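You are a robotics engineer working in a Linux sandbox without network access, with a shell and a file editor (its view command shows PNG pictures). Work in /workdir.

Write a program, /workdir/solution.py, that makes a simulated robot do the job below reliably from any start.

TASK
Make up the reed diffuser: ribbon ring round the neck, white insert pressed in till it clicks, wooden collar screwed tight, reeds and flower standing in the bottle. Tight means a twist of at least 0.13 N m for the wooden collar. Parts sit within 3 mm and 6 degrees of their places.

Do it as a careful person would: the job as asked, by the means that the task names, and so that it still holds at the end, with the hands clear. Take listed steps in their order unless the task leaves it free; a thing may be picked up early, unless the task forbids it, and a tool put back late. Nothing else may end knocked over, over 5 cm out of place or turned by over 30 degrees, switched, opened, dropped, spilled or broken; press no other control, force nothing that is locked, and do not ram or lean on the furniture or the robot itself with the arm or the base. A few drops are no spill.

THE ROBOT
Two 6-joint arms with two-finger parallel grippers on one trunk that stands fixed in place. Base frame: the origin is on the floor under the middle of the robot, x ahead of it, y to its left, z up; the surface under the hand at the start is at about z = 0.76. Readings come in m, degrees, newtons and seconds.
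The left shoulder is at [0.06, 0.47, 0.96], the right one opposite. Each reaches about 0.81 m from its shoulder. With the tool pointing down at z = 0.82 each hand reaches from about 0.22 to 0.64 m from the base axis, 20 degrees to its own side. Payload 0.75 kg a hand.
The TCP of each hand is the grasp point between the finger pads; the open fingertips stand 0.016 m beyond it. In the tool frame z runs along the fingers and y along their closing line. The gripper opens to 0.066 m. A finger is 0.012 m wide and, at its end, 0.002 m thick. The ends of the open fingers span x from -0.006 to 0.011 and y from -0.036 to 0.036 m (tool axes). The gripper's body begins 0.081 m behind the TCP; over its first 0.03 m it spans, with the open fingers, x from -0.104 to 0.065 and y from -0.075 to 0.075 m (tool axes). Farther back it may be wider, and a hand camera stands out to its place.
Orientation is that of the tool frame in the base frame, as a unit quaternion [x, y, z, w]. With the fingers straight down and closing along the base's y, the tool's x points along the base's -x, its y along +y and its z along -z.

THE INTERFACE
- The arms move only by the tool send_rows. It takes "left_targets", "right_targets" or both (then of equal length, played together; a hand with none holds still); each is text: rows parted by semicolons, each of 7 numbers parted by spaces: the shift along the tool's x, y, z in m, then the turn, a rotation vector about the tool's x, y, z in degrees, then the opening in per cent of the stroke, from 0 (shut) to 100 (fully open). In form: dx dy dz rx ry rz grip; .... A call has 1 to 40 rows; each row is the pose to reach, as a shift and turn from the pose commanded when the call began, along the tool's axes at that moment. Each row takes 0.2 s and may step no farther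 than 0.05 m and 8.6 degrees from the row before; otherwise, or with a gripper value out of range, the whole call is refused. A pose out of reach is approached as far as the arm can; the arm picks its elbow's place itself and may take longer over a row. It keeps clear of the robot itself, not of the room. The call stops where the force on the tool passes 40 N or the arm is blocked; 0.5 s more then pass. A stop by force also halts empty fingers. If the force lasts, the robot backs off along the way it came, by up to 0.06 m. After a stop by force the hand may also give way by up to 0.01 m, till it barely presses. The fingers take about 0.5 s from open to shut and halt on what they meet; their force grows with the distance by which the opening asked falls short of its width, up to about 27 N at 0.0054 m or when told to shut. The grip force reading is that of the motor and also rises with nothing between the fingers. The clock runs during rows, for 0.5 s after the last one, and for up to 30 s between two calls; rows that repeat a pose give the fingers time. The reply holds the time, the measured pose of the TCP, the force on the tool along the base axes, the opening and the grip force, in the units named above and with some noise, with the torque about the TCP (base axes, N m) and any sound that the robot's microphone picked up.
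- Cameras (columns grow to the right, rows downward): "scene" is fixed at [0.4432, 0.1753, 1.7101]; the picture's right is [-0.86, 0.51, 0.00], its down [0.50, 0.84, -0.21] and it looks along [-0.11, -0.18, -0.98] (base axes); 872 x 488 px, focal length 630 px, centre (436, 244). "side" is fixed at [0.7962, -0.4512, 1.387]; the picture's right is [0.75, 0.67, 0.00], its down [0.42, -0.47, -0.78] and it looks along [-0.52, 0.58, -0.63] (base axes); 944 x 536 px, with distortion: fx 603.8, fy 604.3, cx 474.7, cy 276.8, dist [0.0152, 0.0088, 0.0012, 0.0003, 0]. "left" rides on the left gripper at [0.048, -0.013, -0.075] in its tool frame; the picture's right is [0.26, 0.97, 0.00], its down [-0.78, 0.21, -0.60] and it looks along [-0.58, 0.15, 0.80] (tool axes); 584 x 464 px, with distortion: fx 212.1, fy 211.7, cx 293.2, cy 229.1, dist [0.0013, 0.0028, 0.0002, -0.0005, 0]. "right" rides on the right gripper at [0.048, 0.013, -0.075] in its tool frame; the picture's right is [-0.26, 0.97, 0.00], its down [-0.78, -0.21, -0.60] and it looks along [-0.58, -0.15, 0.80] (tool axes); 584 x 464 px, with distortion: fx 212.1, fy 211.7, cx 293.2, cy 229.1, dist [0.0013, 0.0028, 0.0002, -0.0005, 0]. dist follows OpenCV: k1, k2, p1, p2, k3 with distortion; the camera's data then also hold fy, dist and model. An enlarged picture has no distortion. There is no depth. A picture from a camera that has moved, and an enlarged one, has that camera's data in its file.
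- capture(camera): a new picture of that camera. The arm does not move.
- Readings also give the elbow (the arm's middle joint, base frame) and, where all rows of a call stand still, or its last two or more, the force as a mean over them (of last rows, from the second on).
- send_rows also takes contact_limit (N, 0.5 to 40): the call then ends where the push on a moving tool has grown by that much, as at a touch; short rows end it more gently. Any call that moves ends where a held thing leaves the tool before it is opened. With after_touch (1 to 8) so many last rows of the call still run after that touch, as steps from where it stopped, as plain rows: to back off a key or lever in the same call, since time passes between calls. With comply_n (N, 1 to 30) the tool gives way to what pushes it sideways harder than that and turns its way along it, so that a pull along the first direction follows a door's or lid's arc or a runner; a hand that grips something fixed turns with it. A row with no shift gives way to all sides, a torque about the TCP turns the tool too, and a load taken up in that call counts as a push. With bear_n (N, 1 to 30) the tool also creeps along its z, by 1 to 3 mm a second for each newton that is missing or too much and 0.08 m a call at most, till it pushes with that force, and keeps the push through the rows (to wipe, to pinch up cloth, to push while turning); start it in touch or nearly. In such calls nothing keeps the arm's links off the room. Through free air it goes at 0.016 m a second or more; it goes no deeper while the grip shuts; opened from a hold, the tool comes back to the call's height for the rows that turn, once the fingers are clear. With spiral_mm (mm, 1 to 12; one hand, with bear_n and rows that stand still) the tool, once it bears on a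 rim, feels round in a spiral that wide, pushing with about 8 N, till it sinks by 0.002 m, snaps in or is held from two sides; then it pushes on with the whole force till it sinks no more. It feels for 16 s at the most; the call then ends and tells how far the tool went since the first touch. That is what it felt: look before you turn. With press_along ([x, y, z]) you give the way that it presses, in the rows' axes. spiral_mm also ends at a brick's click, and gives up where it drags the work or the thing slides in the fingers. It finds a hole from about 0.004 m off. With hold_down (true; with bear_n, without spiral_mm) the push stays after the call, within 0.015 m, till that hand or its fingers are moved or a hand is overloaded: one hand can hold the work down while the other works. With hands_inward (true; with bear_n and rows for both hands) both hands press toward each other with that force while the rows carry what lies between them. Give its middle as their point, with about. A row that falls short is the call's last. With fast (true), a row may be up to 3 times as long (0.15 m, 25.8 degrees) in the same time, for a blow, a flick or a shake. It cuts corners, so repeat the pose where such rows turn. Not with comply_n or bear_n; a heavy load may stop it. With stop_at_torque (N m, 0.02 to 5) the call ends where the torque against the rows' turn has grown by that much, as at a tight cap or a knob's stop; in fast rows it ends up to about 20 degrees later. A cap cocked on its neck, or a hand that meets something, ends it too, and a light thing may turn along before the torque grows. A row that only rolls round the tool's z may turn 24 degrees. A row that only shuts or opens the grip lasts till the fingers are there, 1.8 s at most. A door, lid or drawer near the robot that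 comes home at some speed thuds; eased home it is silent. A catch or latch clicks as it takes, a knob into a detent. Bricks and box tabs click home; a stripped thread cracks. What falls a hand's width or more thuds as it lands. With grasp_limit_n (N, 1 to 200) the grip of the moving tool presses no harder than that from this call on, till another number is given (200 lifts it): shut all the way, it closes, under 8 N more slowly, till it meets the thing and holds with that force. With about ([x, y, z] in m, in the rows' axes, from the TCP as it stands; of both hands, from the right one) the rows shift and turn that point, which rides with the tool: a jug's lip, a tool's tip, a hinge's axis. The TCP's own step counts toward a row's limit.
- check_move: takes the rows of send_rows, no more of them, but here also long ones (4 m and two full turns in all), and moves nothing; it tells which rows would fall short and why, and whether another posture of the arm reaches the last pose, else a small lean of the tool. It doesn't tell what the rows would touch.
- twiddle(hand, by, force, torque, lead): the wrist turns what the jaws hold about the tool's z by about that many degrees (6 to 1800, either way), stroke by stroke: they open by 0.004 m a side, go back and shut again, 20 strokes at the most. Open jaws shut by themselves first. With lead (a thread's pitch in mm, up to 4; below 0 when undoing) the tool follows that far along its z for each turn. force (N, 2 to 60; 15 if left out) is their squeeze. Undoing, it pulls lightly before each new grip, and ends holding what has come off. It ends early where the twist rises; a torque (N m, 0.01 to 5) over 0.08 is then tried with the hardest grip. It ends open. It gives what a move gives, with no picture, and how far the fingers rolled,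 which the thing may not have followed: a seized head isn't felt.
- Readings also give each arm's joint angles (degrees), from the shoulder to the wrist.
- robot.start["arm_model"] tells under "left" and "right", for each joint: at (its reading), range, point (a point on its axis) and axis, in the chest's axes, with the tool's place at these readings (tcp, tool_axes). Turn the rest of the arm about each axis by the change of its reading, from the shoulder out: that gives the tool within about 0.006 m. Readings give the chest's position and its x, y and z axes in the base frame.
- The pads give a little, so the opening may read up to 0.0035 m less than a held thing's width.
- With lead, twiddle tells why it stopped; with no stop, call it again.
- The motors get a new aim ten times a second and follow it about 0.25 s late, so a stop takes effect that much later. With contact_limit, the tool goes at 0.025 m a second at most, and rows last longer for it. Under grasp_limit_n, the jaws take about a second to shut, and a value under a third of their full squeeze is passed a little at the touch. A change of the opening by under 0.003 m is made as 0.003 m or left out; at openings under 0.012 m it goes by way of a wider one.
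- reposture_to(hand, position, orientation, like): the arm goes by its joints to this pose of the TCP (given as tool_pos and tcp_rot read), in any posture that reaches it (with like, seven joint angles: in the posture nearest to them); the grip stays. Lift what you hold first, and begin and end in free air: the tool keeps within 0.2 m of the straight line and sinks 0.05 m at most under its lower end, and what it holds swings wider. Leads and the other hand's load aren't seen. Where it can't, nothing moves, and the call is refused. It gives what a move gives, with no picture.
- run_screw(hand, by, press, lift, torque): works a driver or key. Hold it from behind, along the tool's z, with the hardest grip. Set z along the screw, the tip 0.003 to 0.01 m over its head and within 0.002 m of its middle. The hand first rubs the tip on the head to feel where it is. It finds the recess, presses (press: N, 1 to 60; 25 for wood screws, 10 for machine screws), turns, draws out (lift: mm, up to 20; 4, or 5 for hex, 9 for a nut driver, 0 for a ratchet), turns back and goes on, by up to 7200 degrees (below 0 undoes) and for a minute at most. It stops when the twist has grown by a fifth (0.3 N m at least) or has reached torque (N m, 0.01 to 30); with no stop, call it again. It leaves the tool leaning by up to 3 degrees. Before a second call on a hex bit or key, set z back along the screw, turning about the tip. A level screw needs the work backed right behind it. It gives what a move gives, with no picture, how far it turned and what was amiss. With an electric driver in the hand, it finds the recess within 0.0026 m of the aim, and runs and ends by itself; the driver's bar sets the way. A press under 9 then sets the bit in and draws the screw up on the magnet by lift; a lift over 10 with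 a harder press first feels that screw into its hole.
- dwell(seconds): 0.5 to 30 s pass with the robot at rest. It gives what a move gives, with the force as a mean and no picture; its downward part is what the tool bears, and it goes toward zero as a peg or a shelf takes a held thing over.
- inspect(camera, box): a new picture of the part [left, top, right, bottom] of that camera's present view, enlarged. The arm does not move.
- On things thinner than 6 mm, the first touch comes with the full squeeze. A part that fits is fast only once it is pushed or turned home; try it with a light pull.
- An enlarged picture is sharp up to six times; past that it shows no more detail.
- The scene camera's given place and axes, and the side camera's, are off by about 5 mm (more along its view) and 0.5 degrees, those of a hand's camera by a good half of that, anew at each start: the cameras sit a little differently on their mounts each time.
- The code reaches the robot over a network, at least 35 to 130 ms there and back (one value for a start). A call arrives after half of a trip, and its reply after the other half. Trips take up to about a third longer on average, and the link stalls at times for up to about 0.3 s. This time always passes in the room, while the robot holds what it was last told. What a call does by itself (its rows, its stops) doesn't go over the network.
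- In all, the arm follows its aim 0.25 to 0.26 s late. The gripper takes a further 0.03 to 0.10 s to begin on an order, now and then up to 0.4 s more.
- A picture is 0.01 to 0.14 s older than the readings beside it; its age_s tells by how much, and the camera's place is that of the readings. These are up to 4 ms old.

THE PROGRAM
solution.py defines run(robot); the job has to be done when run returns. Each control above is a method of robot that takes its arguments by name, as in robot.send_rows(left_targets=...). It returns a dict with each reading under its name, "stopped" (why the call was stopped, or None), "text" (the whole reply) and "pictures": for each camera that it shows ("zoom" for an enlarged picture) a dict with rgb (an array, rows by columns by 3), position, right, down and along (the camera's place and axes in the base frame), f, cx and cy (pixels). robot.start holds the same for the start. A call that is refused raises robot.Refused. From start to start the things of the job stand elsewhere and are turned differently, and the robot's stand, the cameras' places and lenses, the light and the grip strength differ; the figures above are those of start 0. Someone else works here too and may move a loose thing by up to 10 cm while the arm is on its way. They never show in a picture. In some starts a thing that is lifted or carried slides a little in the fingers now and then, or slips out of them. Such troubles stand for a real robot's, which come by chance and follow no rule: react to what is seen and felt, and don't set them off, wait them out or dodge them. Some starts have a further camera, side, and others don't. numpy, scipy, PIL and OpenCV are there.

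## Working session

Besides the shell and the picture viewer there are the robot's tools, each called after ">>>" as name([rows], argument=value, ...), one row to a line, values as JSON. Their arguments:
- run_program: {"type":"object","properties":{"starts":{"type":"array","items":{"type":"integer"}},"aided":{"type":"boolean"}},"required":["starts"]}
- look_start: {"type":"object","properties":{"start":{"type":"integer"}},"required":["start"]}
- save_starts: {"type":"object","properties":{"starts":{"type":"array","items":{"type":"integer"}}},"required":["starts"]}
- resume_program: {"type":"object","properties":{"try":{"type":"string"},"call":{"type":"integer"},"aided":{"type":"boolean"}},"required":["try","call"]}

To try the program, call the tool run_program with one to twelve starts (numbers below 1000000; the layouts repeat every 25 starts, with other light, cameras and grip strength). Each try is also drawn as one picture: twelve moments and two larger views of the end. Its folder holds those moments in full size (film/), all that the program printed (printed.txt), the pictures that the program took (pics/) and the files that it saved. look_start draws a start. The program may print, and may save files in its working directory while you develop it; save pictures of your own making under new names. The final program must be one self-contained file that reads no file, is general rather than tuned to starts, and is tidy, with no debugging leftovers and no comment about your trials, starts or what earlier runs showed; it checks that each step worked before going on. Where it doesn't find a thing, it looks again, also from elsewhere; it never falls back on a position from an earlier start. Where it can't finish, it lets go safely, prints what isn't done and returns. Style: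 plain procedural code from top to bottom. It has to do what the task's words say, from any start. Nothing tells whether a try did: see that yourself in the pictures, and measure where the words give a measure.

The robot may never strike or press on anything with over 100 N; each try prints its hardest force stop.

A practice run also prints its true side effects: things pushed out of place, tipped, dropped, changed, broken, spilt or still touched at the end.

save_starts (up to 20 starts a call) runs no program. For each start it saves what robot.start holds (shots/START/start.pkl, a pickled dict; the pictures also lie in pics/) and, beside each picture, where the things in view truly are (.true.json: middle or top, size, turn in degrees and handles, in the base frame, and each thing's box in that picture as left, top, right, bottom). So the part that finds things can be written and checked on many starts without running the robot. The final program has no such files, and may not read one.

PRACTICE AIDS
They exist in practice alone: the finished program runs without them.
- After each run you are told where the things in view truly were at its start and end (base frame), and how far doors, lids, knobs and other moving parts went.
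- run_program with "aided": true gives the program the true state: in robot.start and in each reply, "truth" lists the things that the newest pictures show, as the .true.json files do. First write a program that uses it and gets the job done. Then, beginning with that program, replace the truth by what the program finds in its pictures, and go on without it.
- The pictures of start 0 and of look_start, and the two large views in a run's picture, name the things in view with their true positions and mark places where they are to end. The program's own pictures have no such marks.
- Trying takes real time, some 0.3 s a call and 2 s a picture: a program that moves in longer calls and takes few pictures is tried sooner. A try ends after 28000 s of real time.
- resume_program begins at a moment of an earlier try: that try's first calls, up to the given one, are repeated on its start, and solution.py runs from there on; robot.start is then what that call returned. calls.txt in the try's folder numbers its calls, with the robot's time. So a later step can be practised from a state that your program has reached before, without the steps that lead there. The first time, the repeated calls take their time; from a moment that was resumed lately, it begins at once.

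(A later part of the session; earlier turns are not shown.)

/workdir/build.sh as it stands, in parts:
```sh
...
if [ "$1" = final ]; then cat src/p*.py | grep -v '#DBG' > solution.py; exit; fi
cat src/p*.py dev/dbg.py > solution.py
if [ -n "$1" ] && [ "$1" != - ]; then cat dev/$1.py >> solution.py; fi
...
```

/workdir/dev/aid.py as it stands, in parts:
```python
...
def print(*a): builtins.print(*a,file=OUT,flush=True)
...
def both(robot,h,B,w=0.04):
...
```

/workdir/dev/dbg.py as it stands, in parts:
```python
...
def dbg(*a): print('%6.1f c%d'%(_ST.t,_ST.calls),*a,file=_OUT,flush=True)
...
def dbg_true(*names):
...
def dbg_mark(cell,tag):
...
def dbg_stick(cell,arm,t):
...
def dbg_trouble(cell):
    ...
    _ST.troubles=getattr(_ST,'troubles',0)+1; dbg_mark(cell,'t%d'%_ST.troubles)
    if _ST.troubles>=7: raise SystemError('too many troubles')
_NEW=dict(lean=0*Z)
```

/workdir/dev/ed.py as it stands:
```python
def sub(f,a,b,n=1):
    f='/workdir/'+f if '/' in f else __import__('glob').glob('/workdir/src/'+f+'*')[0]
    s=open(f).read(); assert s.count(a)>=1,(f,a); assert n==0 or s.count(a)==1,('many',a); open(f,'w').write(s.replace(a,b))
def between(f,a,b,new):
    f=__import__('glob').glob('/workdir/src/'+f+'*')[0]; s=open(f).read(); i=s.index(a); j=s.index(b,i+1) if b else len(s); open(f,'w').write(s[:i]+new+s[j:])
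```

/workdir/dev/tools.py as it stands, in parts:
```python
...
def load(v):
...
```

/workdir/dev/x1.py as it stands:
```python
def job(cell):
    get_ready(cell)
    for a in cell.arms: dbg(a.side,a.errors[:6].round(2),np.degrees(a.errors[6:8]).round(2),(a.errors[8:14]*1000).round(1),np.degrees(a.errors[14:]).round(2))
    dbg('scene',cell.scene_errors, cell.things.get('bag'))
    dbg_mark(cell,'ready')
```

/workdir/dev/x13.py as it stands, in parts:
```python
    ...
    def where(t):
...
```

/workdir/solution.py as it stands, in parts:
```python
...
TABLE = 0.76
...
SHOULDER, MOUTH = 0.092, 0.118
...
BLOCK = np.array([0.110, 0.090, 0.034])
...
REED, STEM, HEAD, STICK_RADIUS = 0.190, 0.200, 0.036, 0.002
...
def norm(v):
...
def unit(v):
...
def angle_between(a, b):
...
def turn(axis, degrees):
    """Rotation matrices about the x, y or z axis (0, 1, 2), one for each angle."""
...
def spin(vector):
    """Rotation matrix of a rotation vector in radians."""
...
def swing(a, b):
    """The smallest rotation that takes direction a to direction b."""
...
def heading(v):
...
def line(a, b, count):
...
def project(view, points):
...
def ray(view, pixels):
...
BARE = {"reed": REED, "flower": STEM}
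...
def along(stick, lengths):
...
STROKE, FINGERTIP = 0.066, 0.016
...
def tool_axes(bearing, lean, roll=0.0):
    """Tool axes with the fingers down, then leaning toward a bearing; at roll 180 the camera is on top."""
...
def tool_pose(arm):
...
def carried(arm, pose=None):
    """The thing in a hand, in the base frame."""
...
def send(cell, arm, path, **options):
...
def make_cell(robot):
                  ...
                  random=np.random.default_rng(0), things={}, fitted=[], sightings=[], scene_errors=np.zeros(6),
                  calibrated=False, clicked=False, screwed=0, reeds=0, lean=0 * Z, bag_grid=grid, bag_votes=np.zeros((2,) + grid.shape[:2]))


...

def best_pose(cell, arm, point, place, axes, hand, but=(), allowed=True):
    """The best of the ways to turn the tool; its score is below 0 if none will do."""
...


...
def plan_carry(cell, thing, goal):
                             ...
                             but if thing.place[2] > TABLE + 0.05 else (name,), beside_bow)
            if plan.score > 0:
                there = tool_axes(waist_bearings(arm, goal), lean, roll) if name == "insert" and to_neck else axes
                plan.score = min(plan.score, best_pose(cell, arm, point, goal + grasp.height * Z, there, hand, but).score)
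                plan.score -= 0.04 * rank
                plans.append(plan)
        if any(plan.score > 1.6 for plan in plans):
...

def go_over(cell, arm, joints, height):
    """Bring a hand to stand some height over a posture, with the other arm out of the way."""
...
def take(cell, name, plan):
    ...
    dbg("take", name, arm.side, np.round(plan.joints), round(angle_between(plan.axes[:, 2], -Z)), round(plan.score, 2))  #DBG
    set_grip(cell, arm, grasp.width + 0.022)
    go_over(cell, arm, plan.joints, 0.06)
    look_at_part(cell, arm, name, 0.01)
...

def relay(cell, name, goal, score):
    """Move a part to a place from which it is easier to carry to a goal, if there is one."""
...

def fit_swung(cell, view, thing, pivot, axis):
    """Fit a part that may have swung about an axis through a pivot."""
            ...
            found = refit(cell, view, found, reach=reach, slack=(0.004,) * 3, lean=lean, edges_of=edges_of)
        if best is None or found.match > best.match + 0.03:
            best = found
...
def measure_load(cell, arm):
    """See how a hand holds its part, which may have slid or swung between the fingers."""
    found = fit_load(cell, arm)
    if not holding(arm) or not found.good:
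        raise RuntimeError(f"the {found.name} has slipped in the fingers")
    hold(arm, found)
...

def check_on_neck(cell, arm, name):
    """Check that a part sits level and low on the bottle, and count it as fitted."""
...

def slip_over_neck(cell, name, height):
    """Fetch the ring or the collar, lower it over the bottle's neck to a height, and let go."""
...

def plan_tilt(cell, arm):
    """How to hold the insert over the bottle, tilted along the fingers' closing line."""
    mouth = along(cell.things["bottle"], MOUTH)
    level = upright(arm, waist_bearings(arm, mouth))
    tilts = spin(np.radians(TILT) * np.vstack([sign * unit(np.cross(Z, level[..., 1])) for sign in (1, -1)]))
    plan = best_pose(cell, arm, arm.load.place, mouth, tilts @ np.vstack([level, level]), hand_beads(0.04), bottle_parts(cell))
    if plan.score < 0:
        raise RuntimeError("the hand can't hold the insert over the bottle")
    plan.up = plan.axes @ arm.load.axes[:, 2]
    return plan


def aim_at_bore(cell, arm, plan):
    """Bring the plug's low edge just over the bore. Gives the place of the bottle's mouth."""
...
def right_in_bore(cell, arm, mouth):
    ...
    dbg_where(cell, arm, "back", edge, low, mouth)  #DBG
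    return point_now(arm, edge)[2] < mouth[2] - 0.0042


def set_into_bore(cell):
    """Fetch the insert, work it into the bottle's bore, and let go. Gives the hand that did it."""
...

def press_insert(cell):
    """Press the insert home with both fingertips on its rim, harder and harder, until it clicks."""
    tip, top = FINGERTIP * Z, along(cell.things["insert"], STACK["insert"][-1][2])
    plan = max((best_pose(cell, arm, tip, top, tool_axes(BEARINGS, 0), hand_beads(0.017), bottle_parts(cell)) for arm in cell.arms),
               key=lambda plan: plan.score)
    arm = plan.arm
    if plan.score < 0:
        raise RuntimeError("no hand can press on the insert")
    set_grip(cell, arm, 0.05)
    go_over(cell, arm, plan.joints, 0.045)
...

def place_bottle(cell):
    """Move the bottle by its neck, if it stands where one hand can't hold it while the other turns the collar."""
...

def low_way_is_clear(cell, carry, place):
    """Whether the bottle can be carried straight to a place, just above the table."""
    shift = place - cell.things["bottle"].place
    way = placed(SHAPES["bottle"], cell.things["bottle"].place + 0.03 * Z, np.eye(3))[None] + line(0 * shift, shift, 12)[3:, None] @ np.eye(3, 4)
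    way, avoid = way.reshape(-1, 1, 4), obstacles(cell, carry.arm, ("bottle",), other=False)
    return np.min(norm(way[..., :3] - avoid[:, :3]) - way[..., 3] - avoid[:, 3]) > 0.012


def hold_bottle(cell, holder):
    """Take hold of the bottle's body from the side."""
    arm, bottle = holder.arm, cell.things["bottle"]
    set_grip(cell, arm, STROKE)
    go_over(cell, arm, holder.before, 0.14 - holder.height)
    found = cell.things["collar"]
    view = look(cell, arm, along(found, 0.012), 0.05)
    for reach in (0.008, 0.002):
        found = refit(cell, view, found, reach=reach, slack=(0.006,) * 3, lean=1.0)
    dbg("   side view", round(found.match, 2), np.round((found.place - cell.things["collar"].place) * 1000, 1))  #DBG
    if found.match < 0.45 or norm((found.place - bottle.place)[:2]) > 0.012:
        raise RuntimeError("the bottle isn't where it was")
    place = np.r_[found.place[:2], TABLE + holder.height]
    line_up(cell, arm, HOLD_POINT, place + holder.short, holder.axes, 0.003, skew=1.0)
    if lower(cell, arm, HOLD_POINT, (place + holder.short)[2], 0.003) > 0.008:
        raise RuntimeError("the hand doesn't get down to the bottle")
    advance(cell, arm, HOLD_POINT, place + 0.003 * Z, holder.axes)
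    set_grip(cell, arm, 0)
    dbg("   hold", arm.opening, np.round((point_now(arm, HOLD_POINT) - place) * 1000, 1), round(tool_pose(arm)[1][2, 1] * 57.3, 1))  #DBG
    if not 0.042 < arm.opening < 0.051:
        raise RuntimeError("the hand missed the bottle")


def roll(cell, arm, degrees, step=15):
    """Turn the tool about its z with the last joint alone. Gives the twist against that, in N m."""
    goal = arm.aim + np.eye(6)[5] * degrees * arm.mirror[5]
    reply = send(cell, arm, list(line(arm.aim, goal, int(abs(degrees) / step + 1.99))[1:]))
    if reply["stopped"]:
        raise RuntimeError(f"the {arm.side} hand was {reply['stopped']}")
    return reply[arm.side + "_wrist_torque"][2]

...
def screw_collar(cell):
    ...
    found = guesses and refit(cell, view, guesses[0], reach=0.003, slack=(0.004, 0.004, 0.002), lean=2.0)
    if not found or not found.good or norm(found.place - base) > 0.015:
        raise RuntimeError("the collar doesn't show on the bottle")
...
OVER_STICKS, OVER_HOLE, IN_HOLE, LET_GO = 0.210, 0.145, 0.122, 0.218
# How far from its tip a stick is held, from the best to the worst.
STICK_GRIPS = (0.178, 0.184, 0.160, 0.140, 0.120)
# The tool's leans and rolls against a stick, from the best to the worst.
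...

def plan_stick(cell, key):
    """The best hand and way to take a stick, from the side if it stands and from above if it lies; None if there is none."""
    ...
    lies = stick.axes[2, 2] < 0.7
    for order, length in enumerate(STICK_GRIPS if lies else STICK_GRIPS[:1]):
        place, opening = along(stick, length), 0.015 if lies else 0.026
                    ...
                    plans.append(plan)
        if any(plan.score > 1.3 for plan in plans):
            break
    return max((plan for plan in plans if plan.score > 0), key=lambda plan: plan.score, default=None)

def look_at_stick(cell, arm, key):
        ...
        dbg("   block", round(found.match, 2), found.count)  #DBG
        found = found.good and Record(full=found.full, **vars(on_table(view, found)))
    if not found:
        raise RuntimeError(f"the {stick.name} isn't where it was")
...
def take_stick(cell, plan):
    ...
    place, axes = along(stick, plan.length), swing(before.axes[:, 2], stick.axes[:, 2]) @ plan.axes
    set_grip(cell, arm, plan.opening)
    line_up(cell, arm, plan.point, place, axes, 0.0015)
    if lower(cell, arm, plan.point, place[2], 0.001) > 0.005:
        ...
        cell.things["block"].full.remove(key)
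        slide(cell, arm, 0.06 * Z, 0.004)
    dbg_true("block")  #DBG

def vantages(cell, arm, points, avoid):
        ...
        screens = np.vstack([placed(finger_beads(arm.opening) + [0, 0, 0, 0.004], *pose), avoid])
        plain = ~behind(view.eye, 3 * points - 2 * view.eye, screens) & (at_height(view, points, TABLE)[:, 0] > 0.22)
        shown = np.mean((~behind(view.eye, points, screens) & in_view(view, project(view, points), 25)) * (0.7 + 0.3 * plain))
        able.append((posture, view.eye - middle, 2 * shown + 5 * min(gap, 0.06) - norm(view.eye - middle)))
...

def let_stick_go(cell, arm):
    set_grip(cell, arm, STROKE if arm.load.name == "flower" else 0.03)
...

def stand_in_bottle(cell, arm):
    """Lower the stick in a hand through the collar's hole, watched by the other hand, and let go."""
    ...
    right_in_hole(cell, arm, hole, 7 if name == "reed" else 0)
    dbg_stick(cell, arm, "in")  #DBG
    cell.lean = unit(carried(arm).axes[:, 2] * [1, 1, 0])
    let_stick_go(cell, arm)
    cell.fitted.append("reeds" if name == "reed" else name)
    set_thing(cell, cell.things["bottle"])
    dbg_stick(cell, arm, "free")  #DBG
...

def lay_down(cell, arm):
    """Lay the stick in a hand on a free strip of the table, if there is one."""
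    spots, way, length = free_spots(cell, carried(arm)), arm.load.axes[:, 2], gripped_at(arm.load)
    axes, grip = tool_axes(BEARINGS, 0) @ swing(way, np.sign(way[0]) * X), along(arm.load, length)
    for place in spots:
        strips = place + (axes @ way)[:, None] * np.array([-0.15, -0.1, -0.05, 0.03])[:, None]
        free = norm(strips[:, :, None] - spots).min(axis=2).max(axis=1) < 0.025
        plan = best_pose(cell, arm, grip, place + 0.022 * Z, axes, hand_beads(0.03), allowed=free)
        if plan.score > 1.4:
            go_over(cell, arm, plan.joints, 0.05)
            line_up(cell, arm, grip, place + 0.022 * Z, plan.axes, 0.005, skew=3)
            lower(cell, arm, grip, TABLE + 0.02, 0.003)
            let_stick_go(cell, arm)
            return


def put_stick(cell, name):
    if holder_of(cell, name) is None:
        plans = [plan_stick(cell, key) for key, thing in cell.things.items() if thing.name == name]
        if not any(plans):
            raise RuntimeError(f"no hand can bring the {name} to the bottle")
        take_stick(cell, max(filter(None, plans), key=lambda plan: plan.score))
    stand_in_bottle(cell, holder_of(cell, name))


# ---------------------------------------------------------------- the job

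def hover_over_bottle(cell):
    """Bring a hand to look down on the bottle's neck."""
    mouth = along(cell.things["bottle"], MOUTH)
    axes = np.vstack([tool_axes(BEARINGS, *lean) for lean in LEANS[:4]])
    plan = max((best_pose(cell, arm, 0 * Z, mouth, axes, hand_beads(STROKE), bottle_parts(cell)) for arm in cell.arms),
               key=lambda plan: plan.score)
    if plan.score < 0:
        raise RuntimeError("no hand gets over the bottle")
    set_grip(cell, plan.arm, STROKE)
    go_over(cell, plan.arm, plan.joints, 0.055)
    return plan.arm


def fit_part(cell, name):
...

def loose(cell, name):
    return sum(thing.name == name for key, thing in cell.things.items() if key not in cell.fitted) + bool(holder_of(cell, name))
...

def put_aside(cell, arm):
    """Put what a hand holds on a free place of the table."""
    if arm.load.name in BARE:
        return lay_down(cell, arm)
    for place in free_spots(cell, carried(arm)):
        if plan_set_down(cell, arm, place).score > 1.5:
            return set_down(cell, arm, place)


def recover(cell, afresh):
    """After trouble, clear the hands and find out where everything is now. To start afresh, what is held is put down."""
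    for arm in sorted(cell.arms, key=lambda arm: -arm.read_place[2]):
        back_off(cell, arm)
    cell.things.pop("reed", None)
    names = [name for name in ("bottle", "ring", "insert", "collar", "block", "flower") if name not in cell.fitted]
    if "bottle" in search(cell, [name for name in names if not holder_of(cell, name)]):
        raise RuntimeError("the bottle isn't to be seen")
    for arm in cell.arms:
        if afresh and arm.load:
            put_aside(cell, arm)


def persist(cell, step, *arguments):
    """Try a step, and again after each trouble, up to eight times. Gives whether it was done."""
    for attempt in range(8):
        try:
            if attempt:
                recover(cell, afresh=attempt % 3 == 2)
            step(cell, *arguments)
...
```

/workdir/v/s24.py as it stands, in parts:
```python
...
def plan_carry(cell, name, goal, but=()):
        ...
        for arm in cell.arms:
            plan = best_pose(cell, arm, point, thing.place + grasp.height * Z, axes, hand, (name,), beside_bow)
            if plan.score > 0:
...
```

```bash
cd /workdir && cat dev/t9.py && timeout 550 python dev/t9.py
```

```text
exec(open('/workdir/dev/tools.py').read())
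import time,multiprocessing as mp
def one(s):
    cell=truth_cell(s); b=cell.things['bottle']; cell.fitted=['ring','insert','collar']; set_thing(cell,b); t=time.time()
    o=f'{s} {b.place[:2].round(2)} blk {cell.things["block"].place[:2].round(2)}'
    for k in(0,1,2,'flower'):
        if k=='flower':
            cell.things['block'].full=[]; set_thing(cell,cell.things['block']); o+=f' fl {along(cell.things[k],.178)[:2].round(2)}'
        c=plan_stick(cell,k); o+=f' | '+(f'{c.arm.side[0]} {c.score:.2f} L{angle_between(c.axes[:,2],-Z):.0f} {c.length}' if c else 'None')
    return o+' %.1fs'%(time.time()-t)
print('\n'.join(mp.Pool(2).map(one,range(20))))
0 [0.44 0.08] blk [ 0.42 -0.08] | r 1.86 L70 0.178 | r 1.86 L70 0.178 | r 1.86 L70 0.178 fl [ 0.34 -0.16] | r 1.82 L10 0.178 1.5s
1 [ 0.37 -0.04] blk [ 0.47 -0.02] | r 1.85 L70 0.178 | l 1.85 L70 0.178 | r 1.85 L70 0.178 fl [0.57 0.11] | l 1.76 L29 0.178 1.6s
2 [0.44 0.08] blk [0.34 0.01] | r 1.86 L70 0.178 | r 1.85 L70 0.178 | r 1.86 L70 0.178 fl [0.43 0.3 ] | l 1.83 L5 0.178 1.7s
3 [0.41 0.05] blk [ 0.46 -0.14] | r 1.85 L70 0.178 | r 1.85 L70 0.178 | r 1.85 L70 0.178 fl [ 0.45 -0.24] | r 1.82 L8 0.178 1.6s
4 [0.49 0.09] blk [ 0.48 -0.07] | r 1.86 L70 0.178 | l 1.82 L55 0.178 | r 1.87 L70 0.178 fl [0.29 0.15] | l 1.82 L6 0.178 1.6s
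5 [0.39 0.06] blk [ 0.33 -0.16] | r 1.85 L70 0.178 | r 1.85 L70 0.178 | r 1.85 L70 0.178 fl [0.3  0.08] | l 1.62 L10 0.178 2.3s
6 [0.38 0.12] blk [ 0.44 -0.05] | l 1.85 L70 0.178 | r 1.85 L70 0.178 | r 1.86 L70 0.178 fl [0.51 0.01] | l 1.38 L25 0.178 1.6s
7 [ 0.44 -0.08] blk [ 0.3  -0.05] | l 1.86 L70 0.178 | l 1.86 L70 0.178 | l 1.86 L70 0.178 fl [ 0.45 -0.21] | r 1.83 L5 0.178 2.0s
8 [0.28 0.02] blk [ 0.32 -0.09] | l 1.86 L70 0.178 | l 1.85 L70 0.178 | r 1.85 L70 0.178 fl [ 0.26 -0.14] | r 0.96 L9 0.12 2.9s
9 [0.32 0.11] blk [ 0.37 -0.11] | l 1.85 L70 0.178 | l 1.85 L70 0.178 | r 1.85 L70 0.178 fl [ 0.23 -0.06] | l 1.84 L12 0.178 1.9s
10 [ 0.48 -0.01] blk [ 0.44 -0.17] | r 1.85 L70 0.178 | r 1.85 L70 0.178 | r 1.85 L70 0.178 fl [ 0.61 -0.23] | r 1.82 L10 0.178 1.4s
11 [0.44 0.06] blk [ 0.39 -0.06] | r 1.85 L70 0.178 | r 1.85 L70 0.178 | r 1.85 L70 0.178 fl [ 0.48 -0.19] | r 1.82 L14 0.178 1.8s
12 [0.36 0.03] blk [ 0.31 -0.08] | l 1.85 L70 0.178 | l 1.85 L70 0.178 | l 1.85 L70 0.178 fl [ 0.28 -0.2 ] | r 1.82 L6 0.178 1.9s
13 [0.36 0.05] blk [ 0.33 -0.15] | l 1.85 L70 0.178 | l 1.85 L70 0.178 | r 1.85 L70 0.178 fl [ 0.24 -0.23] | r 1.82 L13 0.178 1.7s
14 [0.46 0.03] blk [ 0.38 -0.16] | r 1.85 L70 0.178 | r 1.85 L70 0.178 | r 1.85 L70 0.178 fl [ 0.29 -0.08] | l 1.82 L13 0.178 2.0s
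15 [0.37 0.12] blk [0.46 0.08] | l 1.86 L70 0.178 | l 1.86 L70 0.178 | l 1.86 L70 0.178 fl [0.45 0.36] | l 1.84 L9 0.178 1.8s
16 [0.32 0.1 ] blk [ 0.39 -0.03] | l 1.86 L70 0.178 | l 1.86 L70 0.178 | l 1.85 L70 0.178 fl [0.42 0.18] | l 1.84 L6 0.178 2.0s
17 [0.27 0.05] blk [ 0.38 -0.08] | l 1.85 L70 0.178 | r 1.85 L70 0.178 | r 1.85 L70 0.178 fl [ 0.46 -0.31] | r 1.83 L7 0.178 2.3s
18 [ 0.54 -0.04] blk [0.37 0.02] | l 1.87 L70 0.178 | l 1.87 L70 0.178 | l 1.86 L70 0.178 fl [0.56 0.21] | l 1.81 L5 0.178 1.3s
19 [ 0.52 -0.04] blk [ 0.42 -0.16] | r 1.85 L70 0.178 | r 1.85 L70 0.178 | r 1.85 L70 0.178 fl [ 0.52 -0.21] | r 1.82 L7 0.178 0.4s
```

View /workdir/shots/8/pics/000_scene.png

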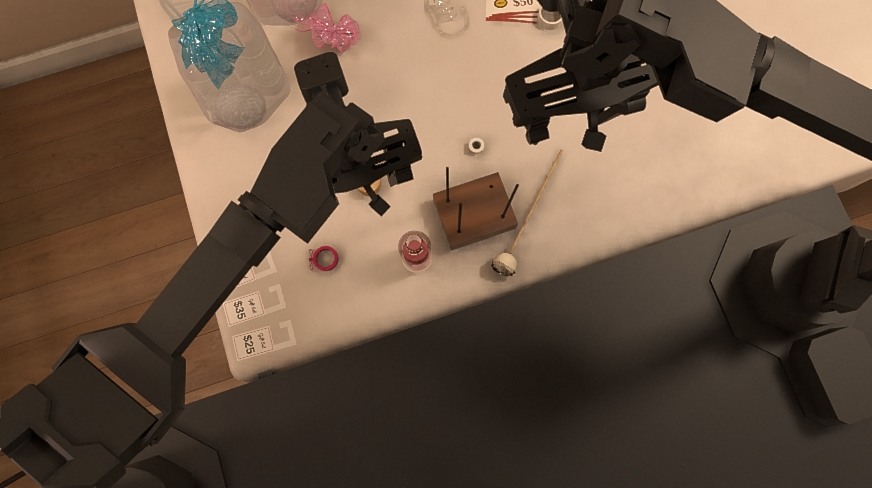

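```bash
cd /workdir && cp -r src old/src_063 && cat > /tmp/e1.py <<'E'
exec(open('/workdir/dev/ed.py').read())
# ---- p6
between('p6','def best_pose','def go_over','''def best_pose(cell, arm, point, place, axes, hand, but=(), allowed=True, cost=0.0):
    """The best of the ways to turn the tool, or after trouble one of the good ones. Its score is below 0 if none will do."""
    joints, merit = merits(cell, arm, point, place, axes, hand, but)
    score = np.where((merit > 0) & allowed, 1 + merit - awkwardness(joints) - cost, -9)
    best = np.argmax(score + cell.variety * cell.random.random(len(score)))
    return Record(arm=arm, point=point, axes=axes[best], joints=joints[best], score=score[best])


def best_plan(plans):
    return max((plan for plan in plans if plan and plan.score > 0), key=lambda plan: plan.score, default=None)


def waist_bearings(arm, place):
    """Bearings of the tool at which its fingers close about the way that the waist moves them, and what each one's offset costs."""
    offsets = np.r_[-24:25:6, 156:205:6]
    return heading(place - arm.shoulder) + offsets, 0.01 * np.minimum(np.abs(offsets), np.abs(offsets - 180))


def plan_carry(cell, thing, goal):
    """The best hand, lean and opening to take a part and to hold it over a goal; None if no hand can do both.

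    Work at the bottle's neck takes an almost upright tool, whose camera sees both the part and the bottle.
    """
    name, grasp, plans, to_neck = thing.name, GRASP[thing.name], [], goal[2] > TABLE + 0.05
    but = (name,) + bottle_parts(cell) * bool(to_neck)
    for room, near_bow, cost in ((0.022, 0.33, 0), (0.012, 0.5, 0.35)):
        opening = min(grasp.width + room, STROKE)
        for rank, (lean, roll) in enumerate(LEANS[:(2 if name == "insert" else 4) if to_neck else None]):
            if any(plan.score > 1.6 - cost for plan in plans):
                break
            axes, point, hand = tool_axes(BEARINGS, lean, roll), grip_point(name, lean), hand_beads(opening)
            beside_bow = np.abs(axes[:, :, 1] @ thing.axes[:, 1]) < near_bow if name == "ring" else True
            for arm in cell.arms:
                plan = best_pose(cell, arm, point, thing.place + grasp.height * Z, axes, hand, (name,), beside_bow)
                if plan.score > 0:
                    there = tool_axes(waist_bearings(arm, goal)[0][2:7], lean, roll) if name == "insert" and to_neck else axes
                    plan.score = min(plan.score, best_pose(cell, arm, point, goal + grasp.height * Z, there, hand, but).score)
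                    plan.score, plan.opening = plan.score - 0.04 * rank - cost, opening
                    plans.append(plan)
    return best_plan(plans)


''')
sub('p6','''    set_grip(cell, arm, grasp.width + 0.022)
    go_over''','''    set_grip(cell, arm, plan.opening)
    go_over''')
between('p6','def relay','def fit_swung','''def put_aside(cell, arm):
    """Stand the part in a hand on a free place of the table."""
    for place in free_spots(cell, carried(arm)):
        if plan_set_down(cell, arm, place).score > 1.5:
            return set_down(cell, arm, place)


def relay(cell, name, goal, score):
    """Move a part to a place from which it is easier to carry to a goal, if there is one."""
    for arm in cell.arms:
        park(cell, arm)
    thing = cell.things[name]
    spots = free_spots(cell, thing)
    shoulders = [min((arm.shoulder for arm in cell.arms), key=lambda shoulder: norm(shoulder - end)) for end in (thing.place, goal)]
    for place in spots[np.argsort(np.maximum(norm(spots - shoulders[0]), norm(spots - shoulders[1])))][:40]:
        onward = plan_carry(cell, Record(name=name, place=place, axes=thing.axes), goal)
        first = onward and onward.score > 1.5 and plan_carry(cell, thing, place)
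        if first and first.score > score + 0.1:
            take(cell, name, first)
            measure_load(cell, first.arm)
            return set_down(cell, first.arm, place, onward)


def holder_of(cell, name):
    return next((arm for arm in cell.arms if arm.load and arm.load.name == name), None)


''')
between('p6','def check_on_neck','def slip_over_neck','''def sits_on_neck(cell, arm, name):
    """Whether a part sits level and low on the bottle. If it does, it counts as fitted."""
    cell.things.pop(name, None)
    found = measure_on_neck(cell, arm, name)
    dbg_true(name)  #DBG
    if found.good and found.rise < 0.008 and angle_between(found.axes[:, 2], Z) < 8:
        cell.fitted.append(name)
        set_thing(cell, cell.things["bottle"])
    return name in cell.fitted


def fit_cocked(cell, arm, name):
    """The pose of a part that hangs askew on the bottle's rim."""
    mouth, fits = along(cell.things["bottle"], MOUTH), []
    view = look(cell, arm, mouth, 0.04)
    for axes in (turn(2, np.arange(0, 360, 45))[:, None] @ turn(1, [15, 35])).reshape(-1, 3, 3):
        fits.append(settle_fit(cell, view, Record(name=name, place=mouth - 0.004 * axes[:, 2], axes=axes)))
    found = max(fits, key=lambda found: found.match)
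    dbg("   cocked", round(found.match, 2), np.round((found.place - mouth) * 1000, 1), np.round(found.axes[:2, 2] * 57.3, 1))  #DBG
    if found.match < GOOD_MATCH[name] + 0.05 or angle_between(found.axes[:, 2], Z) < 7:
        raise RuntimeError(f"the {name} isn't to be seen")
    return face_bow(view, found) if name == "ring" else found


def pull_off(cell, arm, name):
    """Take a part that hangs askew off the bottle, closing the fingers along the line on which it is level."""
    found, grasp = fit_cocked(cell, arm, name), GRASP[name]
    axes, point = np.vstack([tool_axes(np.arange(0, 360, 7.5), lean) for lean in (0, 10, 20)]), (FINGERTIP - 0.004) * Z
    level = np.abs(axes[:, :, 1] @ unit(found.axes[:, 2] * [1, 1, 0])) < 0.2
    plan = best_plan(best_pose(cell, each, point, along(found, grasp.height), axes, hand_beads(grasp.width + 0.02),
                               bottle_parts(cell), level) for each in cell.arms)
    if plan is None:
        raise RuntimeError(f"no hand gets at the {name} on the bottle")
    set_grip(cell, plan.arm, grasp.width + 0.02)
    go_over(cell, plan.arm, plan.joints, 0.045)
    for _ in range(2):
        found = fit_cocked(cell, plan.arm, name)
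        line_up(cell, plan.arm, point, along(found, grasp.height), plan.axes, 0.0012)
    cell.things[name] = found
    close_on(cell, name, plan)
    lift(cell, plan.arm, 0.05)


def plan_over_neck(cell, arm, axes, opening, cost=0.0):
    """The best of some ways to hold a part over the bottle. If none will do, the part is put down, to be taken anew."""
    name, mouth = arm.load.name, along(cell.things["bottle"], MOUTH)
    plan = best_pose(cell, arm, arm.load.place, mouth, axes, hand_beads(opening), bottle_parts(cell), angle_between(axes[..., 2], -Z) < 33, cost)
    if plan.score < 0:
        put_aside(cell, arm)
        raise RuntimeError(f"the hand can't hold the {name} over the bottle")
    return plan


def enter_neck(cell, arm, offset):
    """Line a ring or collar up with the bottle's mouth and lower it a little over the rim.

    Gives the place of the mouth, and the direction of the part's side that has caught on the rim, if one has.
    """
    plan = plan_over_neck(cell, arm, upright(arm), STROKE)
    go_over(cell, arm, plan.joints, 0.055)
    look_at_part(cell, arm, "bottle", 0.015)
    for above, tolerance in ((0.025, 0.002), (0.007, 0.0012), (0.0025, 0.0012), (-0.0055, 0.0007)):
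        if above > 0:
            mouth = measure_bottle(cell, arm)
        if above > 0.005:
            measure_load(cell, arm)
        axes = swing(plan.axes @ arm.load.axes[:, 2], Z) @ plan.axes
        line_up(cell, arm, arm.load.place, mouth + offset, axes, tolerance, skew=1.5 if above > 0.005 else 3)
        if above < 0:
            shift_aim(cell, arm, arm.load.place, mouth[2] + above + 0.001 - carried(arm).place[2])
        short = lower(cell, arm, arm.load.place, mouth[2] + above, 0.002 if above > 0 else 0.001)
    thought, found = carried(arm), fit_load(cell, arm)
    cocked = (thought.axes[:, 2] - found.axes[:, 2]) * [1, 1, 0]
    highest = thought.place[2] + 0.015 * norm(cocked) + max((found.place - thought.place)[2] - 0.0015, 0)
    dbg("   entered", round(short * 1000, 1), np.round((thought.place - mouth) * 1000, 1), round((highest - mouth[2]) * 1000, 1))  #DBG
    return mouth, None if short < 0.0025 and highest < mouth[2] - 0.0025 else cocked


''')
between('p6','def slip_over_neck',None,'''def slip_over_neck(cell, arm, height):
    """Lower the ring or the collar over the bottle's neck to a height, and let go."""
    # A lowered hand creeps toward its shoulder, so it aims a little beyond the neck.
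    name, offset = arm.load.name, 0.0005 * unit((cell.things["bottle"].place - arm.shoulder) * [1, 1, 0])
    for _ in range(4):
        mouth, caught = enter_neck(cell, arm, offset)
        if caught is None:
            break
        offset = offset + 0.001 * unit(caught) * min(norm(caught) / 0.1, 1)
        lift(cell, arm, 0.05)
        measure_load(cell, arm)
    if caught is not None or lower(cell, arm, arm.load.place, mouth[2] - MOUTH + height) > 0.005:
        raise RuntimeError(f"the {name} doesn't go over the neck")
    release(cell, arm, GRASP[name].width + 0.02)
    lift(cell, arm, 0.06)
''')
between('p6','def fit_swung','        if best is None or found.match > best.match + 0.03','''def settle_fit(cell, view, found):
    """Fit a part whose lean is known only roughly."""
    for reach, lean in ((0.004, 8.0), (0.001, 4.0)):
        found = refit(cell, view, found, reach=reach, slack=(0.004,) * 3, lean=lean,
                      edges_of=shaded_outline if found.name == "insert" else outline)
    return found


def fit_swung(cell, view, thing, pivot, axis):
    """Fit a part that may have swung about an axis through a pivot."""
    best = None
    for degrees in (0, 12, -12, 24, -24, 36, -36):
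        swung = spin(np.radians(degrees) * axis)
        found = settle_fit(cell, view, Record(name=thing.name, place=pivot + swung @ (thing.place - pivot), axes=swung @ thing.axes))
''')
# ---- p7
between('p7','def plan_tilt','def aim_at_bore','''def plan_tilt(cell, arm):
    """How to hold the insert over the bottle, tilted along the fingers' closing line."""
    bearings, cost = waist_bearings(arm, cell.things["bottle"].place)
    level = upright(arm, bearings)
    tilts = spin(np.radians(TILT) * np.vstack([sign * unit(np.cross(Z, level[..., 1])) for sign in (1, -1)]))
    plan = plan_over_neck(cell, arm, tilts @ np.vstack([level, level]), 0.04, np.tile(cost, 2))
    plan.up = plan.axes @ arm.load.axes[:, 2]
    return plan


''')
sub('p7','''    return point_now(arm, edge)[2] < mouth[2] - 0.0042
''','''    found = fit_load(cell, arm)
    return point_now(arm, edge)[2] < mouth[2] - 0.0042 and not (found.good and angle_between(found.axes[:, 2], Z) > 12)
''')
between('p7','def set_into_bore','def press_insert','''def set_into_bore(cell, arm):
    """Work the insert into the bottle's bore, and let go."""
    for _ in range(6):
        plan = plan_tilt(cell, arm)
        go_over(cell, arm, plan.joints, 0.055)
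        mouth = aim_at_bore(cell, arm, plan)
        if hook_into_bore(cell, arm, mouth) and right_in_bore(cell, arm, mouth):
            break
        lift(cell, arm, 0.045)
        measure_load(cell, arm)
    else:
        raise RuntimeError("the insert doesn't find the bore")
    release(cell, arm, arm.opening + 0.006)
    lift(cell, arm, 0.03)
    set_grip(cell, arm, 0.05)


''')
sub('p7','''    plan = max((best_pose(cell, arm, tip, top, tool_axes(BEARINGS, 0), hand_beads(0.017), bottle_parts(cell)) for arm in cell.arms),
               key=lambda plan: plan.score)
    arm = plan.arm
    if plan.score < 0:
        raise RuntimeError("no hand can press on the insert")
''','''    plan = best_plan(best_pose(cell, arm, tip, top, tool_axes(BEARINGS, 0), hand_beads(0.017), bottle_parts(cell)) for arm in cell.arms)
    if plan is None:
        raise RuntimeError("no hand can press on the insert")
    arm = plan.arm
''')
# ---- p8
between('p8','def place_bottle','def hold_bottle','''def low_way_is_clear(cell, carry, place):
    """Whether the bottle can be carried straight to a place, just above the table."""
    shift = place - cell.things["bottle"].place
    way = placed(SHAPES["bottle"], cell.things["bottle"].place + 0.03 * Z, np.eye(3))[None] + line(0 * shift, shift, 12)[3:, None] @ np.eye(3, 4)
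    way, avoid = way.reshape(-1, 1, 4), obstacles(cell, carry.arm, bottle_parts(cell), other=False)
    return np.min(norm(way[..., :3] - avoid[:, :3]) - way[..., 3] - avoid[:, 3]) > 0.012


def move_bottle(cell, least, distance=0.0):
    """Carry the bottle by its neck to a place that suits the screwing better than least. Gives whether there is one."""
    bottle, options = cell.things["bottle"], []
    for place in free_spots(cell, bottle):
        there = norm(place - bottle.place) > distance and plan_screwing(cell, place)
        carry = there and there.score > least and plan_carry(cell, bottle, place)
        if carry and low_way_is_clear(cell, carry, place):
            options.append((min(there.score, 0.9) + min(carry.score, 1.5) - 2 * norm(place - bottle.place), len(options), carry, place))
            if len(options) >= 8:
                break
    if options:
        _, _, carry, place = max(options)
        dbg("   moving the bottle", np.round(place - bottle.place, 3))  #DBG
        take(cell, "bottle", carry)
        set_down(cell, carry.arm, place)
        dbg_true("bottle")  #DBG
    return bool(options)


def place_bottle(cell):
    """Move the bottle if it stands where one hand can't hold it while the other turns the collar."""
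    here = plan_screwing(cell, cell.things["bottle"].place)
    dbg("place", here and round(here.score, 2))  #DBG
    if here is None and not move_bottle(cell, 0):
        raise RuntimeError("there is no place to hold the bottle")
    if here and here.score < 0.5:
        move_bottle(cell, here.score + 0.15)


''')
sub('p8','if not found or not found.good or norm','if not found or found.match < 0.45 or norm')
sub('p6','''hand, (name,), beside_bow)''','''hand,
                                 bottle_parts(cell) if name == "bottle" else (name,), beside_bow)''')
# ---- p5
sub('p5','calibrated=False, clicked=False, screwed=0, reeds=0, lean=0 * Z, bag_grid=grid,','variety=0.0, calibrated=False, clicked=False, screwed=0, reeds=0, lean=0 * Z,\n                  bag_grid=grid,')
sub('dev/dbg.py','_NEW=dict(lean=0*Z)','_NEW=dict(lean=0*Z,variety=0.0)')
sub('dev/dbg.py','_ST.troubles>=7','_ST.troubles>=12')
# ---- p9a
sub('p9a','''# How far from its tip a stick is held, from the best to the worst.
STICK_GRIPS = (0.178, 0.184, 0.160, 0.140, 0.120)''','''# How far from its tip a stick is held, from the best to the worst: for the bottle, and just to move it.
HIGH_GRIPS, ANY_GRIPS = (0.178, 0.184, 0.168), (0.178, 0.160, 0.140, 0.120, 0.100, 0.080)''')
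sub('p9a','def plan_stick(cell, key):','def plan_stick(cell, key, grips=HIGH_GRIPS):')
sub('p9a','STICK_GRIPS if lies else STICK_GRIPS[:1]','grips if lies else grips[:1]')
sub('p9a','''                if plan.score > 0:
                    plan.score = min(plan.score, plan_entry(cell, arm, load).score) - 0.05 * rank - 0.1 * order
                    plan.key, plan.length, plan.opening = key, length, opening
                    plans.append(plan)
''','''                if plan.score > 0 and grips is HIGH_GRIPS:
                    plan.score = min(plan.score, plan_entry(cell, arm, load).score)
                plan.score -= 0.05 * rank + 0.05 * order
                plan.key, plan.length, plan.opening = key, length, opening
                plans.append(plan)
''')
sub('p9a','''        if any(plan.score > 1.3 for plan in plans):
            break
    return max((plan for plan in plans if plan.score > 0), key=lambda plan: plan.score, default=None)''','''        if any(plan.score > 1.4 for plan in plans):
            break
    return best_plan(plans)''')
sub('p9a','''        found = found.good and Record(full=found.full, **vars(on_table(view, found)))
''','''        sure = found.good and found.count >= (30 if norm(found.place - cell.things["block"].place) < 0.005 else 80)
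        found = sure and Record(full=found.full, **vars(on_table(view, found)))
''')
sub('p9a','slide(cell, arm, 0.06 * Z, 0.004)','slide(cell, arm, 0.06 * Z, 0.004)\n        lift(cell, arm, max(TABLE + BLOCK[2] + 0.025 - carried(arm).place[2], 0))')
sub('p9a','[:, 0] > 0.22)','[:, 0] > 0.24)')
sub('p9a','(0.7 + 0.3 * plain)','(0.55 + 0.45 * plain)')
between('p9a','def let_stick_go','def stand_in_bottle','''def views_from(cell, arm, postures, place):
    """Enlarged views of a place from each of some postures."""
    views = []
    postures.reverse()
    for joints in postures:
        if norm(arm.aim - joints) > 1:
            travel(cell, arm, joints, margin=0.04)
        views.append(look(cell, arm, place, 0.06))
    return views


def head_stays_up(cell, arm, postures):
    """Open the hand on the flower's stem. Gives whether its head stays up, as the other hand sees it before and after."""
    watcher, head, squares, sums = other_arm(cell, arm), along(carried(arm), STEM + HEAD / 2), 0, 0
    views = views_from(cell, watcher, postures, head)
    set_grip(cell, arm, STROKE)
    send(cell, arm, [arm.aim] * 5)
    for before, after in zip(views[::-1], views_from(cell, watcher, postures, head)):
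        half = int(0.014 * before.focal[0] / norm(head - before.eye))
        patch = cv2.getRectSubPix(before.image, (2 * half + 1,) * 2, project(before, head).tolist())
        _, match, _, corner = cv2.minMaxLoc(cv2.matchTemplate(after.image, patch, cv2.TM_CCOEFF_NORMED))
        dbg("   head match", round(match, 2))  #DBG
        if match < 0.6:
            return False
        sight = ray(after, np.array(corner) + half)
        across = np.eye(3) - np.outer(sight, sight)
        squares, sums = squares + across, sums + across @ after.eye
    dbg("   head moved", np.round((np.linalg.solve(squares, sums) - head) * 1000, 1))  #DBG
    return np.linalg.solve(squares, sums)[2] > head[2] - 0.010


def let_stick_go(cell, arm):
    set_grip(cell, arm, STROKE if arm.load.name == "flower" else 0.03)
    arm.load = None
    slide(cell, arm, 0.015 * Z - 0.07 * tool_pose(arm)[1][:, 2])


''')
sub('p9a','''    dbg_stick(cell, arm, "in")  #DBG
''','''    dbg_stick(cell, arm, "in")  #DBG
    if name == "flower" and head_stays_up(cell, arm, postures):
        set_grip(cell, arm, 0, 8)
        raise RuntimeError("the flower has jammed between the reeds")
''')
between('p9a','def lay_down',None,'''def lay_down(cell, arm):
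    """Lay the stick in a hand on a free strip of the table, if there is one."""
    spots, way, length = free_spots(cell, carried(arm)), arm.load.axes[:, 2], gripped_at(arm.load)
    axes, grip = tool_axes(BEARINGS, 0) @ swing(way, np.sign(way[0]) * X), along(arm.load, length)
    for place in spots:
        strips = place + (axes @ way)[:, None] * (np.linspace(0.02, 0.21, 5) - length)[:, None]
        free = norm(strips[:, :, None] - spots).min(axis=2).max(axis=1) < 0.018
        plan = free.any() and best_pose(cell, arm, grip, place + 0.022 * Z, axes, hand_beads(0.03), allowed=free)
        if plan and plan.score > 1.5:
            name = arm.load.name
            go_over(cell, arm, plan.joints, 0.05)
            line_up(cell, arm, grip, place + 0.022 * Z, plan.axes, 0.005, skew=3)
            lower(cell, arm, grip, TABLE + (0.02 if name == "flower" else 0.014), 0.003)
            set_grip(cell, arm, 0.02)
            cell.things[name], arm.load = carried(arm), None
            lift(cell, arm, 0.06)
            search(cell, [name])
            return


def shift_stick(cell, key):
    """Move a stick that lies on the table to a free strip of it."""
    plan = plan_stick(cell, key, ANY_GRIPS)
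    if plan is None:
        raise RuntimeError(f"no hand gets at the {key}")
    take_stick(cell, plan)
    lay_down(cell, plan.arm)


def put_stick(cell, name):
    """Stand a reed or the flower in the bottle. One that lies too near another thing is moved first."""
    for moved in (False, True):
        if holder_of(cell, name) is None:
            plan = best_plan([plan_stick(cell, key) for key, thing in cell.things.items() if thing.name == name])
            if name in cell.things and not moved and (plan is None or plan.score < 1.1):
                shift_stick(cell, name)
            elif plan is None:
                raise RuntimeError(f"no hand can bring the {name} to the bottle")
            else:
                take_stick(cell, plan)
    stand_in_bottle(cell, holder_of(cell, name))
''')
# ---- p9b
between('p9b','def hover_over_bottle','def loose','''def make_way(cell, name, goal):
    """Move the neighbour that keeps the hands from a part, if that is a loose one."""
    for key in [key for key in ("flower", "collar", "insert", "bottle") if key in cell.things and key not in [name] + cell.fitted]:
        neighbour = cell.things.pop(key)
        helps = plan_carry(cell, cell.things[name], goal)
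        cell.things[key] = neighbour
        if helps and key == "flower":
            return shift_stick(cell, key)
        if helps:
            return move_bottle(cell, 0.3, 0.05) if key == "bottle" else relay(cell, key, goal, 0)


def fetch(cell, name):
    """Get a part into a hand that can hold it over the bottle, by way of the other hand if need be."""
    def plan_now():
        return plan_carry(cell, cell.things[name], along(cell.things["bottle"], MOUTH))

    plan = plan_now()
    if plan is None or plan.score < 1.15:
        relay(cell, name, along(cell.things["bottle"], MOUTH), plan.score if plan else 0)
        plan = plan_now()
    if plan is None:
        make_way(cell, name, along(cell.things["bottle"], MOUTH))
        plan = plan_now()
    if plan is None:
        raise RuntimeError(f"no hand can bring the {name} to the bottle")
    take(cell, name, plan)


def hover_over_bottle(cell):
    """Bring a hand to look down on the bottle's neck."""
    mouth = along(cell.things["bottle"], MOUTH)
    axes = np.vstack([tool_axes(BEARINGS, *lean) for lean in LEANS[:4]])
    plan = best_plan(best_pose(cell, arm, 0 * Z, mouth, axes, hand_beads(STROKE), bottle_parts(cell)) for arm in cell.arms)
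    if plan is None:
        raise RuntimeError("no hand gets over the bottle")
    set_grip(cell, plan.arm, STROKE)
    go_over(cell, plan.arm, plan.joints, 0.055)
    return plan.arm


def fit_part(cell, name):
    """Put a round part on the bottle and check it there. One that is neither held nor on the table may be there already."""
    if name in cell.things:
        fetch(cell, name)
    elif holder_of(cell, name) is None:
        arm = hover_over_bottle(cell)
        if sits_on_neck(cell, arm, name):
            return
        pull_off(cell, arm, name)
    arm = holder_of(cell, name)
    measure_load(cell, arm)
    if name == "insert":
        set_into_bore(cell, arm)
    else:
        slip_over_neck(cell, arm, SHOULDER + 0.002 if name == "ring" else 0.1085)
    if not sits_on_neck(cell, arm, name):
        raise RuntimeError(f"the {name} doesn't sit right on the bottle")


''')
between('p9b','def put_aside','def recover','''def put_down(cell, arm):
    (lay_down if arm.load.name in BARE else put_aside)(cell, arm)


''')
sub('p9b','put_aside(cell, arm)','put_down(cell, arm)',0)
sub('p9b','''up to eight times. Gives whether it was done."""
    for attempt in range(8):
        try:
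''','''up to ten times. Gives whether it was done."""
    for attempt in range(10):
        cell.variety = min(0.1 * attempt, 0.3)
        try:
''')
E
python /tmp/e1.py && cat > dev/lint.py <<'E'
import ast,builtins,sys,symtable
src=open(sys.argv[1] if len(sys.argv)>1 else '/workdir/solution.py').read(); t=ast.parse(src)
top=symtable.symtable(src,'s','exec'); names={s.get_name() for s in top.get_symbols() if s.is_assigned() or s.is_imported() or s.is_namespace()}|set(dir(builtins))
used=set()
def walk(tb):
    for s in tb.get_symbols():
        if s.is_global() and s.is_referenced():
            used.add(s.get_name())
            if s.get_name() not in names: print('undefined',s.get_name(),'in',tb.get_name())
        elif tb is not top and s.is_local() and not s.is_referenced() and s.get_name()!='_' and not any(s.get_name() in [x.get_name() for x in c.get_symbols()] for c in tb.get_children()): print('unused local',s.get_name(),'in',tb.get_name())
    for c in tb.get_children(): walk(c)
walk(top); print('unused',[n for n in names-used-set(dir(builtins)) if n!='run']); print(len(src.split('\n')),'lines, longest',max(map(len,src.split('\n'))))
E
./build.sh final && python dev/lint.py
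```

```text
unused local yaw in spot
unused local normal in fit
unused local pixels in fit
unused local .0 in genexpr
unused local .0 in genexpr
unused local inset in box_beads
unused local opening in finger_beads
unused local but in obstacles
unused local .0 in genexpr
unused local cell in refit
unused local name in others_than
unused local cell in full_holes
unused local .0 in genexpr
unused local .0 in genexpr
unused local .0 in genexpr
unused local .0 in genexpr
unused local .0 in genexpr
unused local .0 in genexpr
unused local view in follows
unused local .0 in genexpr
unused local height in hold_plans
unused local axes in hold_plans
unused local hand in hold_plans
unused local postures in hold_plans
unused local .0 in genexpr
unused local .0 in genexpr
unused local .0 in genexpr
unused local .0 in genexpr
unused ['STICK_RADIUS', 'Y']
2424 lines, longest 145
```

```bash
cd /workdir && ls runs/063_start11/*.pkl | xargs -n1 basename | tr '\n' ' '; cat > dev/x33.py <<'E'
def job(cell):
    for k,step in enumerate(STEPS[:5]):
        if k<getattr(cell,'stage',0): continue
        dbg('STEP',step[0]); cell.stage=k
        if k==3: recover(cell,False)
        if not persist(cell,*step[1:]):
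            print('FAILED',step[0]); break
        cell.stage=k+1; dbg_mark(cell,'s%d'%(k+1))
    let_go(cell)
E
./build.sh x33 runs/063_start11/cell_t1_222.pkl
```

```text
cell_s1_50.pkl cell_s2_74.pkl cell_s3_150.pkl cell_t1_90.pkl cell_t2_222.pkl cell_t3_267.pkl cell_t4_313.pkl cell_t5_357.pkl cell_t6_403.pkl cell_t7_448.pkl views.pkl Traceback (most recent call last):
  File "<stdin>", line 4, in <module>
FileNotFoundError: [Errno 2] No such file or directory: 'runs/063_start11/cell_t1_222.pkl'
```

>>> resume_program(try="063_start11", call=222, aided=true)

```text
start 11: the program crashed; ended at 287 s after 0 calls; force stops 0; side effects: none; picture: runs/064_start11/film.png
truly, at the start (base frame, m): diffuser bottle middle [0.439, 0.058, 0.819], turned -175.0 degrees; ribbon ring middle [0.349, 0.101, 0.764], turned -93.0 degrees; reed middle [0.354, -0.026, 0.859], turned -76.0 degrees; reed middle [0.372, -0.098, 0.859], turned -76.0 degrees; reed middle [0.404, -0.013, 0.859], turned -76.0 degrees; wood flower middle [0.426, -0.216, 0.772], turned 118.0 degrees; neck insert middle [0.289, 0.054, 0.766], turned -56.0 degrees; wooden collar middle [0.467, 0.155, 0.772], turned -180.0 degrees; reed block middle [0.388, -0.056, 0.777], turned -76.0 degrees; 35 dollar hang tag middle [0.345, 0.237, 0.76], turned 180.0 degrees; 25 dollar hang tag middle [0.288, 0.237, 0.76], turned 177.0 degrees; 50 dollar hang tag middle [0.402, 0.237, 0.76], turned -177.0 degrees; fern gift bow middle [0.653, 0.141, 0.986], turned -88.0 degrees; fern gift bag front handle middle [0.671, 0.145, 1.003], turned -88.0 degrees; packed bath pouf middle [0.646, 0.167, 0.815], turned -86.0 degrees; bottle cap middle [0.694, 0.184, 0.914], turned -83.0 degrees
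truly, at the end (base frame, m): diffuser bottle middle [0.383, 0.16, 0.819], turned -148.0 degrees; ribbon ring middle [0.382, 0.162, 0.856], turned -148.0 degrees; reed middle [0.354, -0.026, 0.859], turned -76.0 degrees; reed middle [0.372, -0.098, 0.859], turned -76.0 degrees; reed middle [0.404, -0.013, 0.859], turned -76.0 degrees; wood flower middle [0.426, -0.216, 0.772], turned 118.0 degrees; neck insert middle [0.382, 0.16, 0.882], turned 39.0 degrees; wooden collar middle [0.467, 0.155, 0.772], turned -180.0 degrees; 50 dollar hang tag middle [0.402, 0.237, 0.76], turned -177.0 degrees; 35 dollar hang tag middle [0.345, 0.237, 0.76], turned 180.0 degrees; 25 dollar hang tag middle [0.288, 0.237, 0.76], turned 177.0 degrees; reed block middle [0.388, -0.056, 0.777], turned -76.0 degrees; fern gift bow middle [0.653, 0.141, 0.986], turned -88.0 degrees; packed bath pouf middle [0.646, 0.167, 0.815], turned -86.0 degrees; fern gift bag front handle middle [0.671, 0.145, 1.003], turned -88.0 degrees; fern gift bag middle [0.686, 0.151, 0.861]
Traceback (most recent call last):
  File "solution.py", line 2480, in run
    cell = make_cell(robot)
  File "solution.py", line 1287, in make_cell
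    return Record(robot=robot, cameras=robot.start["pictures"], arms=[make_arm(robot.start, side) for side in ("left", "right")],
                                                                      ~~~~~~~~^^^^^^^^^^^^^^^^^^^
  File "solution.py", line 518, in make_arm
    eye, axes = camera_frame(start["pictures"][side])
                             ~~~~~~~~~~~~~~~~~^^^^^^
KeyError: 'left'
```

```bash
cd /workdir && sed -i 's|^cd /workdir$|cd /workdir; if [ -n "$2" ] \&\& [ ! -f "$2" ]; then echo NO SUCH CELL; exit 1; fi|' build.sh && ./build.sh x33 runs/063_start11/cell_t2_222.pkl
```

```text
(no output)
```

>>> resume_program(try="063_start11", call=222, aided=true)

```text
start 11: the program ran to its end; ended at 557 s after 241 calls; force stops 0; side effects: none; picture: runs/065_start11/film.png
truly, at the start (base frame, m): diffuser bottle middle [0.439, 0.058, 0.819], turned -175.0 degrees; ribbon ring middle [0.349, 0.101, 0.764], turned -93.0 degrees; reed middle [0.354, -0.026, 0.859], turned -76.0 degrees; reed middle [0.372, -0.098, 0.859], turned -76.0 degrees; reed middle [0.404, -0.013, 0.859], turned -76.0 degrees; wood flower middle [0.426, -0.216, 0.772], turned 118.0 degrees; neck insert middle [0.289, 0.054, 0.766], turned -56.0 degrees; wooden collar middle [0.467, 0.155, 0.772], turned -180.0 degrees; reed block middle [0.388, -0.056, 0.777], turned -76.0 degrees; 35 dollar hang tag middle [0.345, 0.237, 0.76], turned 180.0 degrees; 25 dollar hang tag middle [0.288, 0.237, 0.76], turned 177.0 degrees; 50 dollar hang tag middle [0.402, 0.237, 0.76], turned -177.0 degrees; fern gift bow middle [0.653, 0.141, 0.986], turned -88.0 degrees; fern gift bag front handle middle [0.671, 0.145, 1.003], turned -88.0 degrees; packed bath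 pouf middle [0.646, 0.167, 0.815], turned -86.0 degrees; bottle cap middle [0.694, 0.184, 0.914], turned -83.0 degrees
truly, at the end (base frame, m): diffuser bottle middle [0.384, 0.16, 0.819], turned -150.0 degrees; ribbon ring middle [0.383, 0.162, 0.856], turned -151.0 degrees; reed middle [0.354, -0.026, 0.859], turned -76.0 degrees; reed middle [0.372, -0.098, 0.859], turned -76.0 degrees; reed middle [0.404, -0.013, 0.859], turned -76.0 degrees; wood flower middle [0.426, -0.216, 0.772], turned 118.0 degrees; neck insert middle [0.384, 0.16, 0.874], turned 90.0 degrees; wooden collar middle [0.467, 0.155, 0.772], turned -180.0 degrees; tape backing middle [0.574, -0.486, 0.76], its own corners [[0.61, -0.466, 0.76], [0.536, -0.47, 0.76], [0.538, -0.506, 0.76], [0.613, -0.502, 0.76]], 100% lying open; 35 dollar hang tag middle [0.345, 0.237, 0.76], turned 180.0 degrees; 25 dollar hang tag middle [0.287, 0.238, 0.76], turned 177.0 degrees; 50 dollar hang tag middle [0.402, 0.237, 0.76], turned -177.0 degrees
Trouble: the hand missed the insert.
Trouble: the insert isn't where it was.
```

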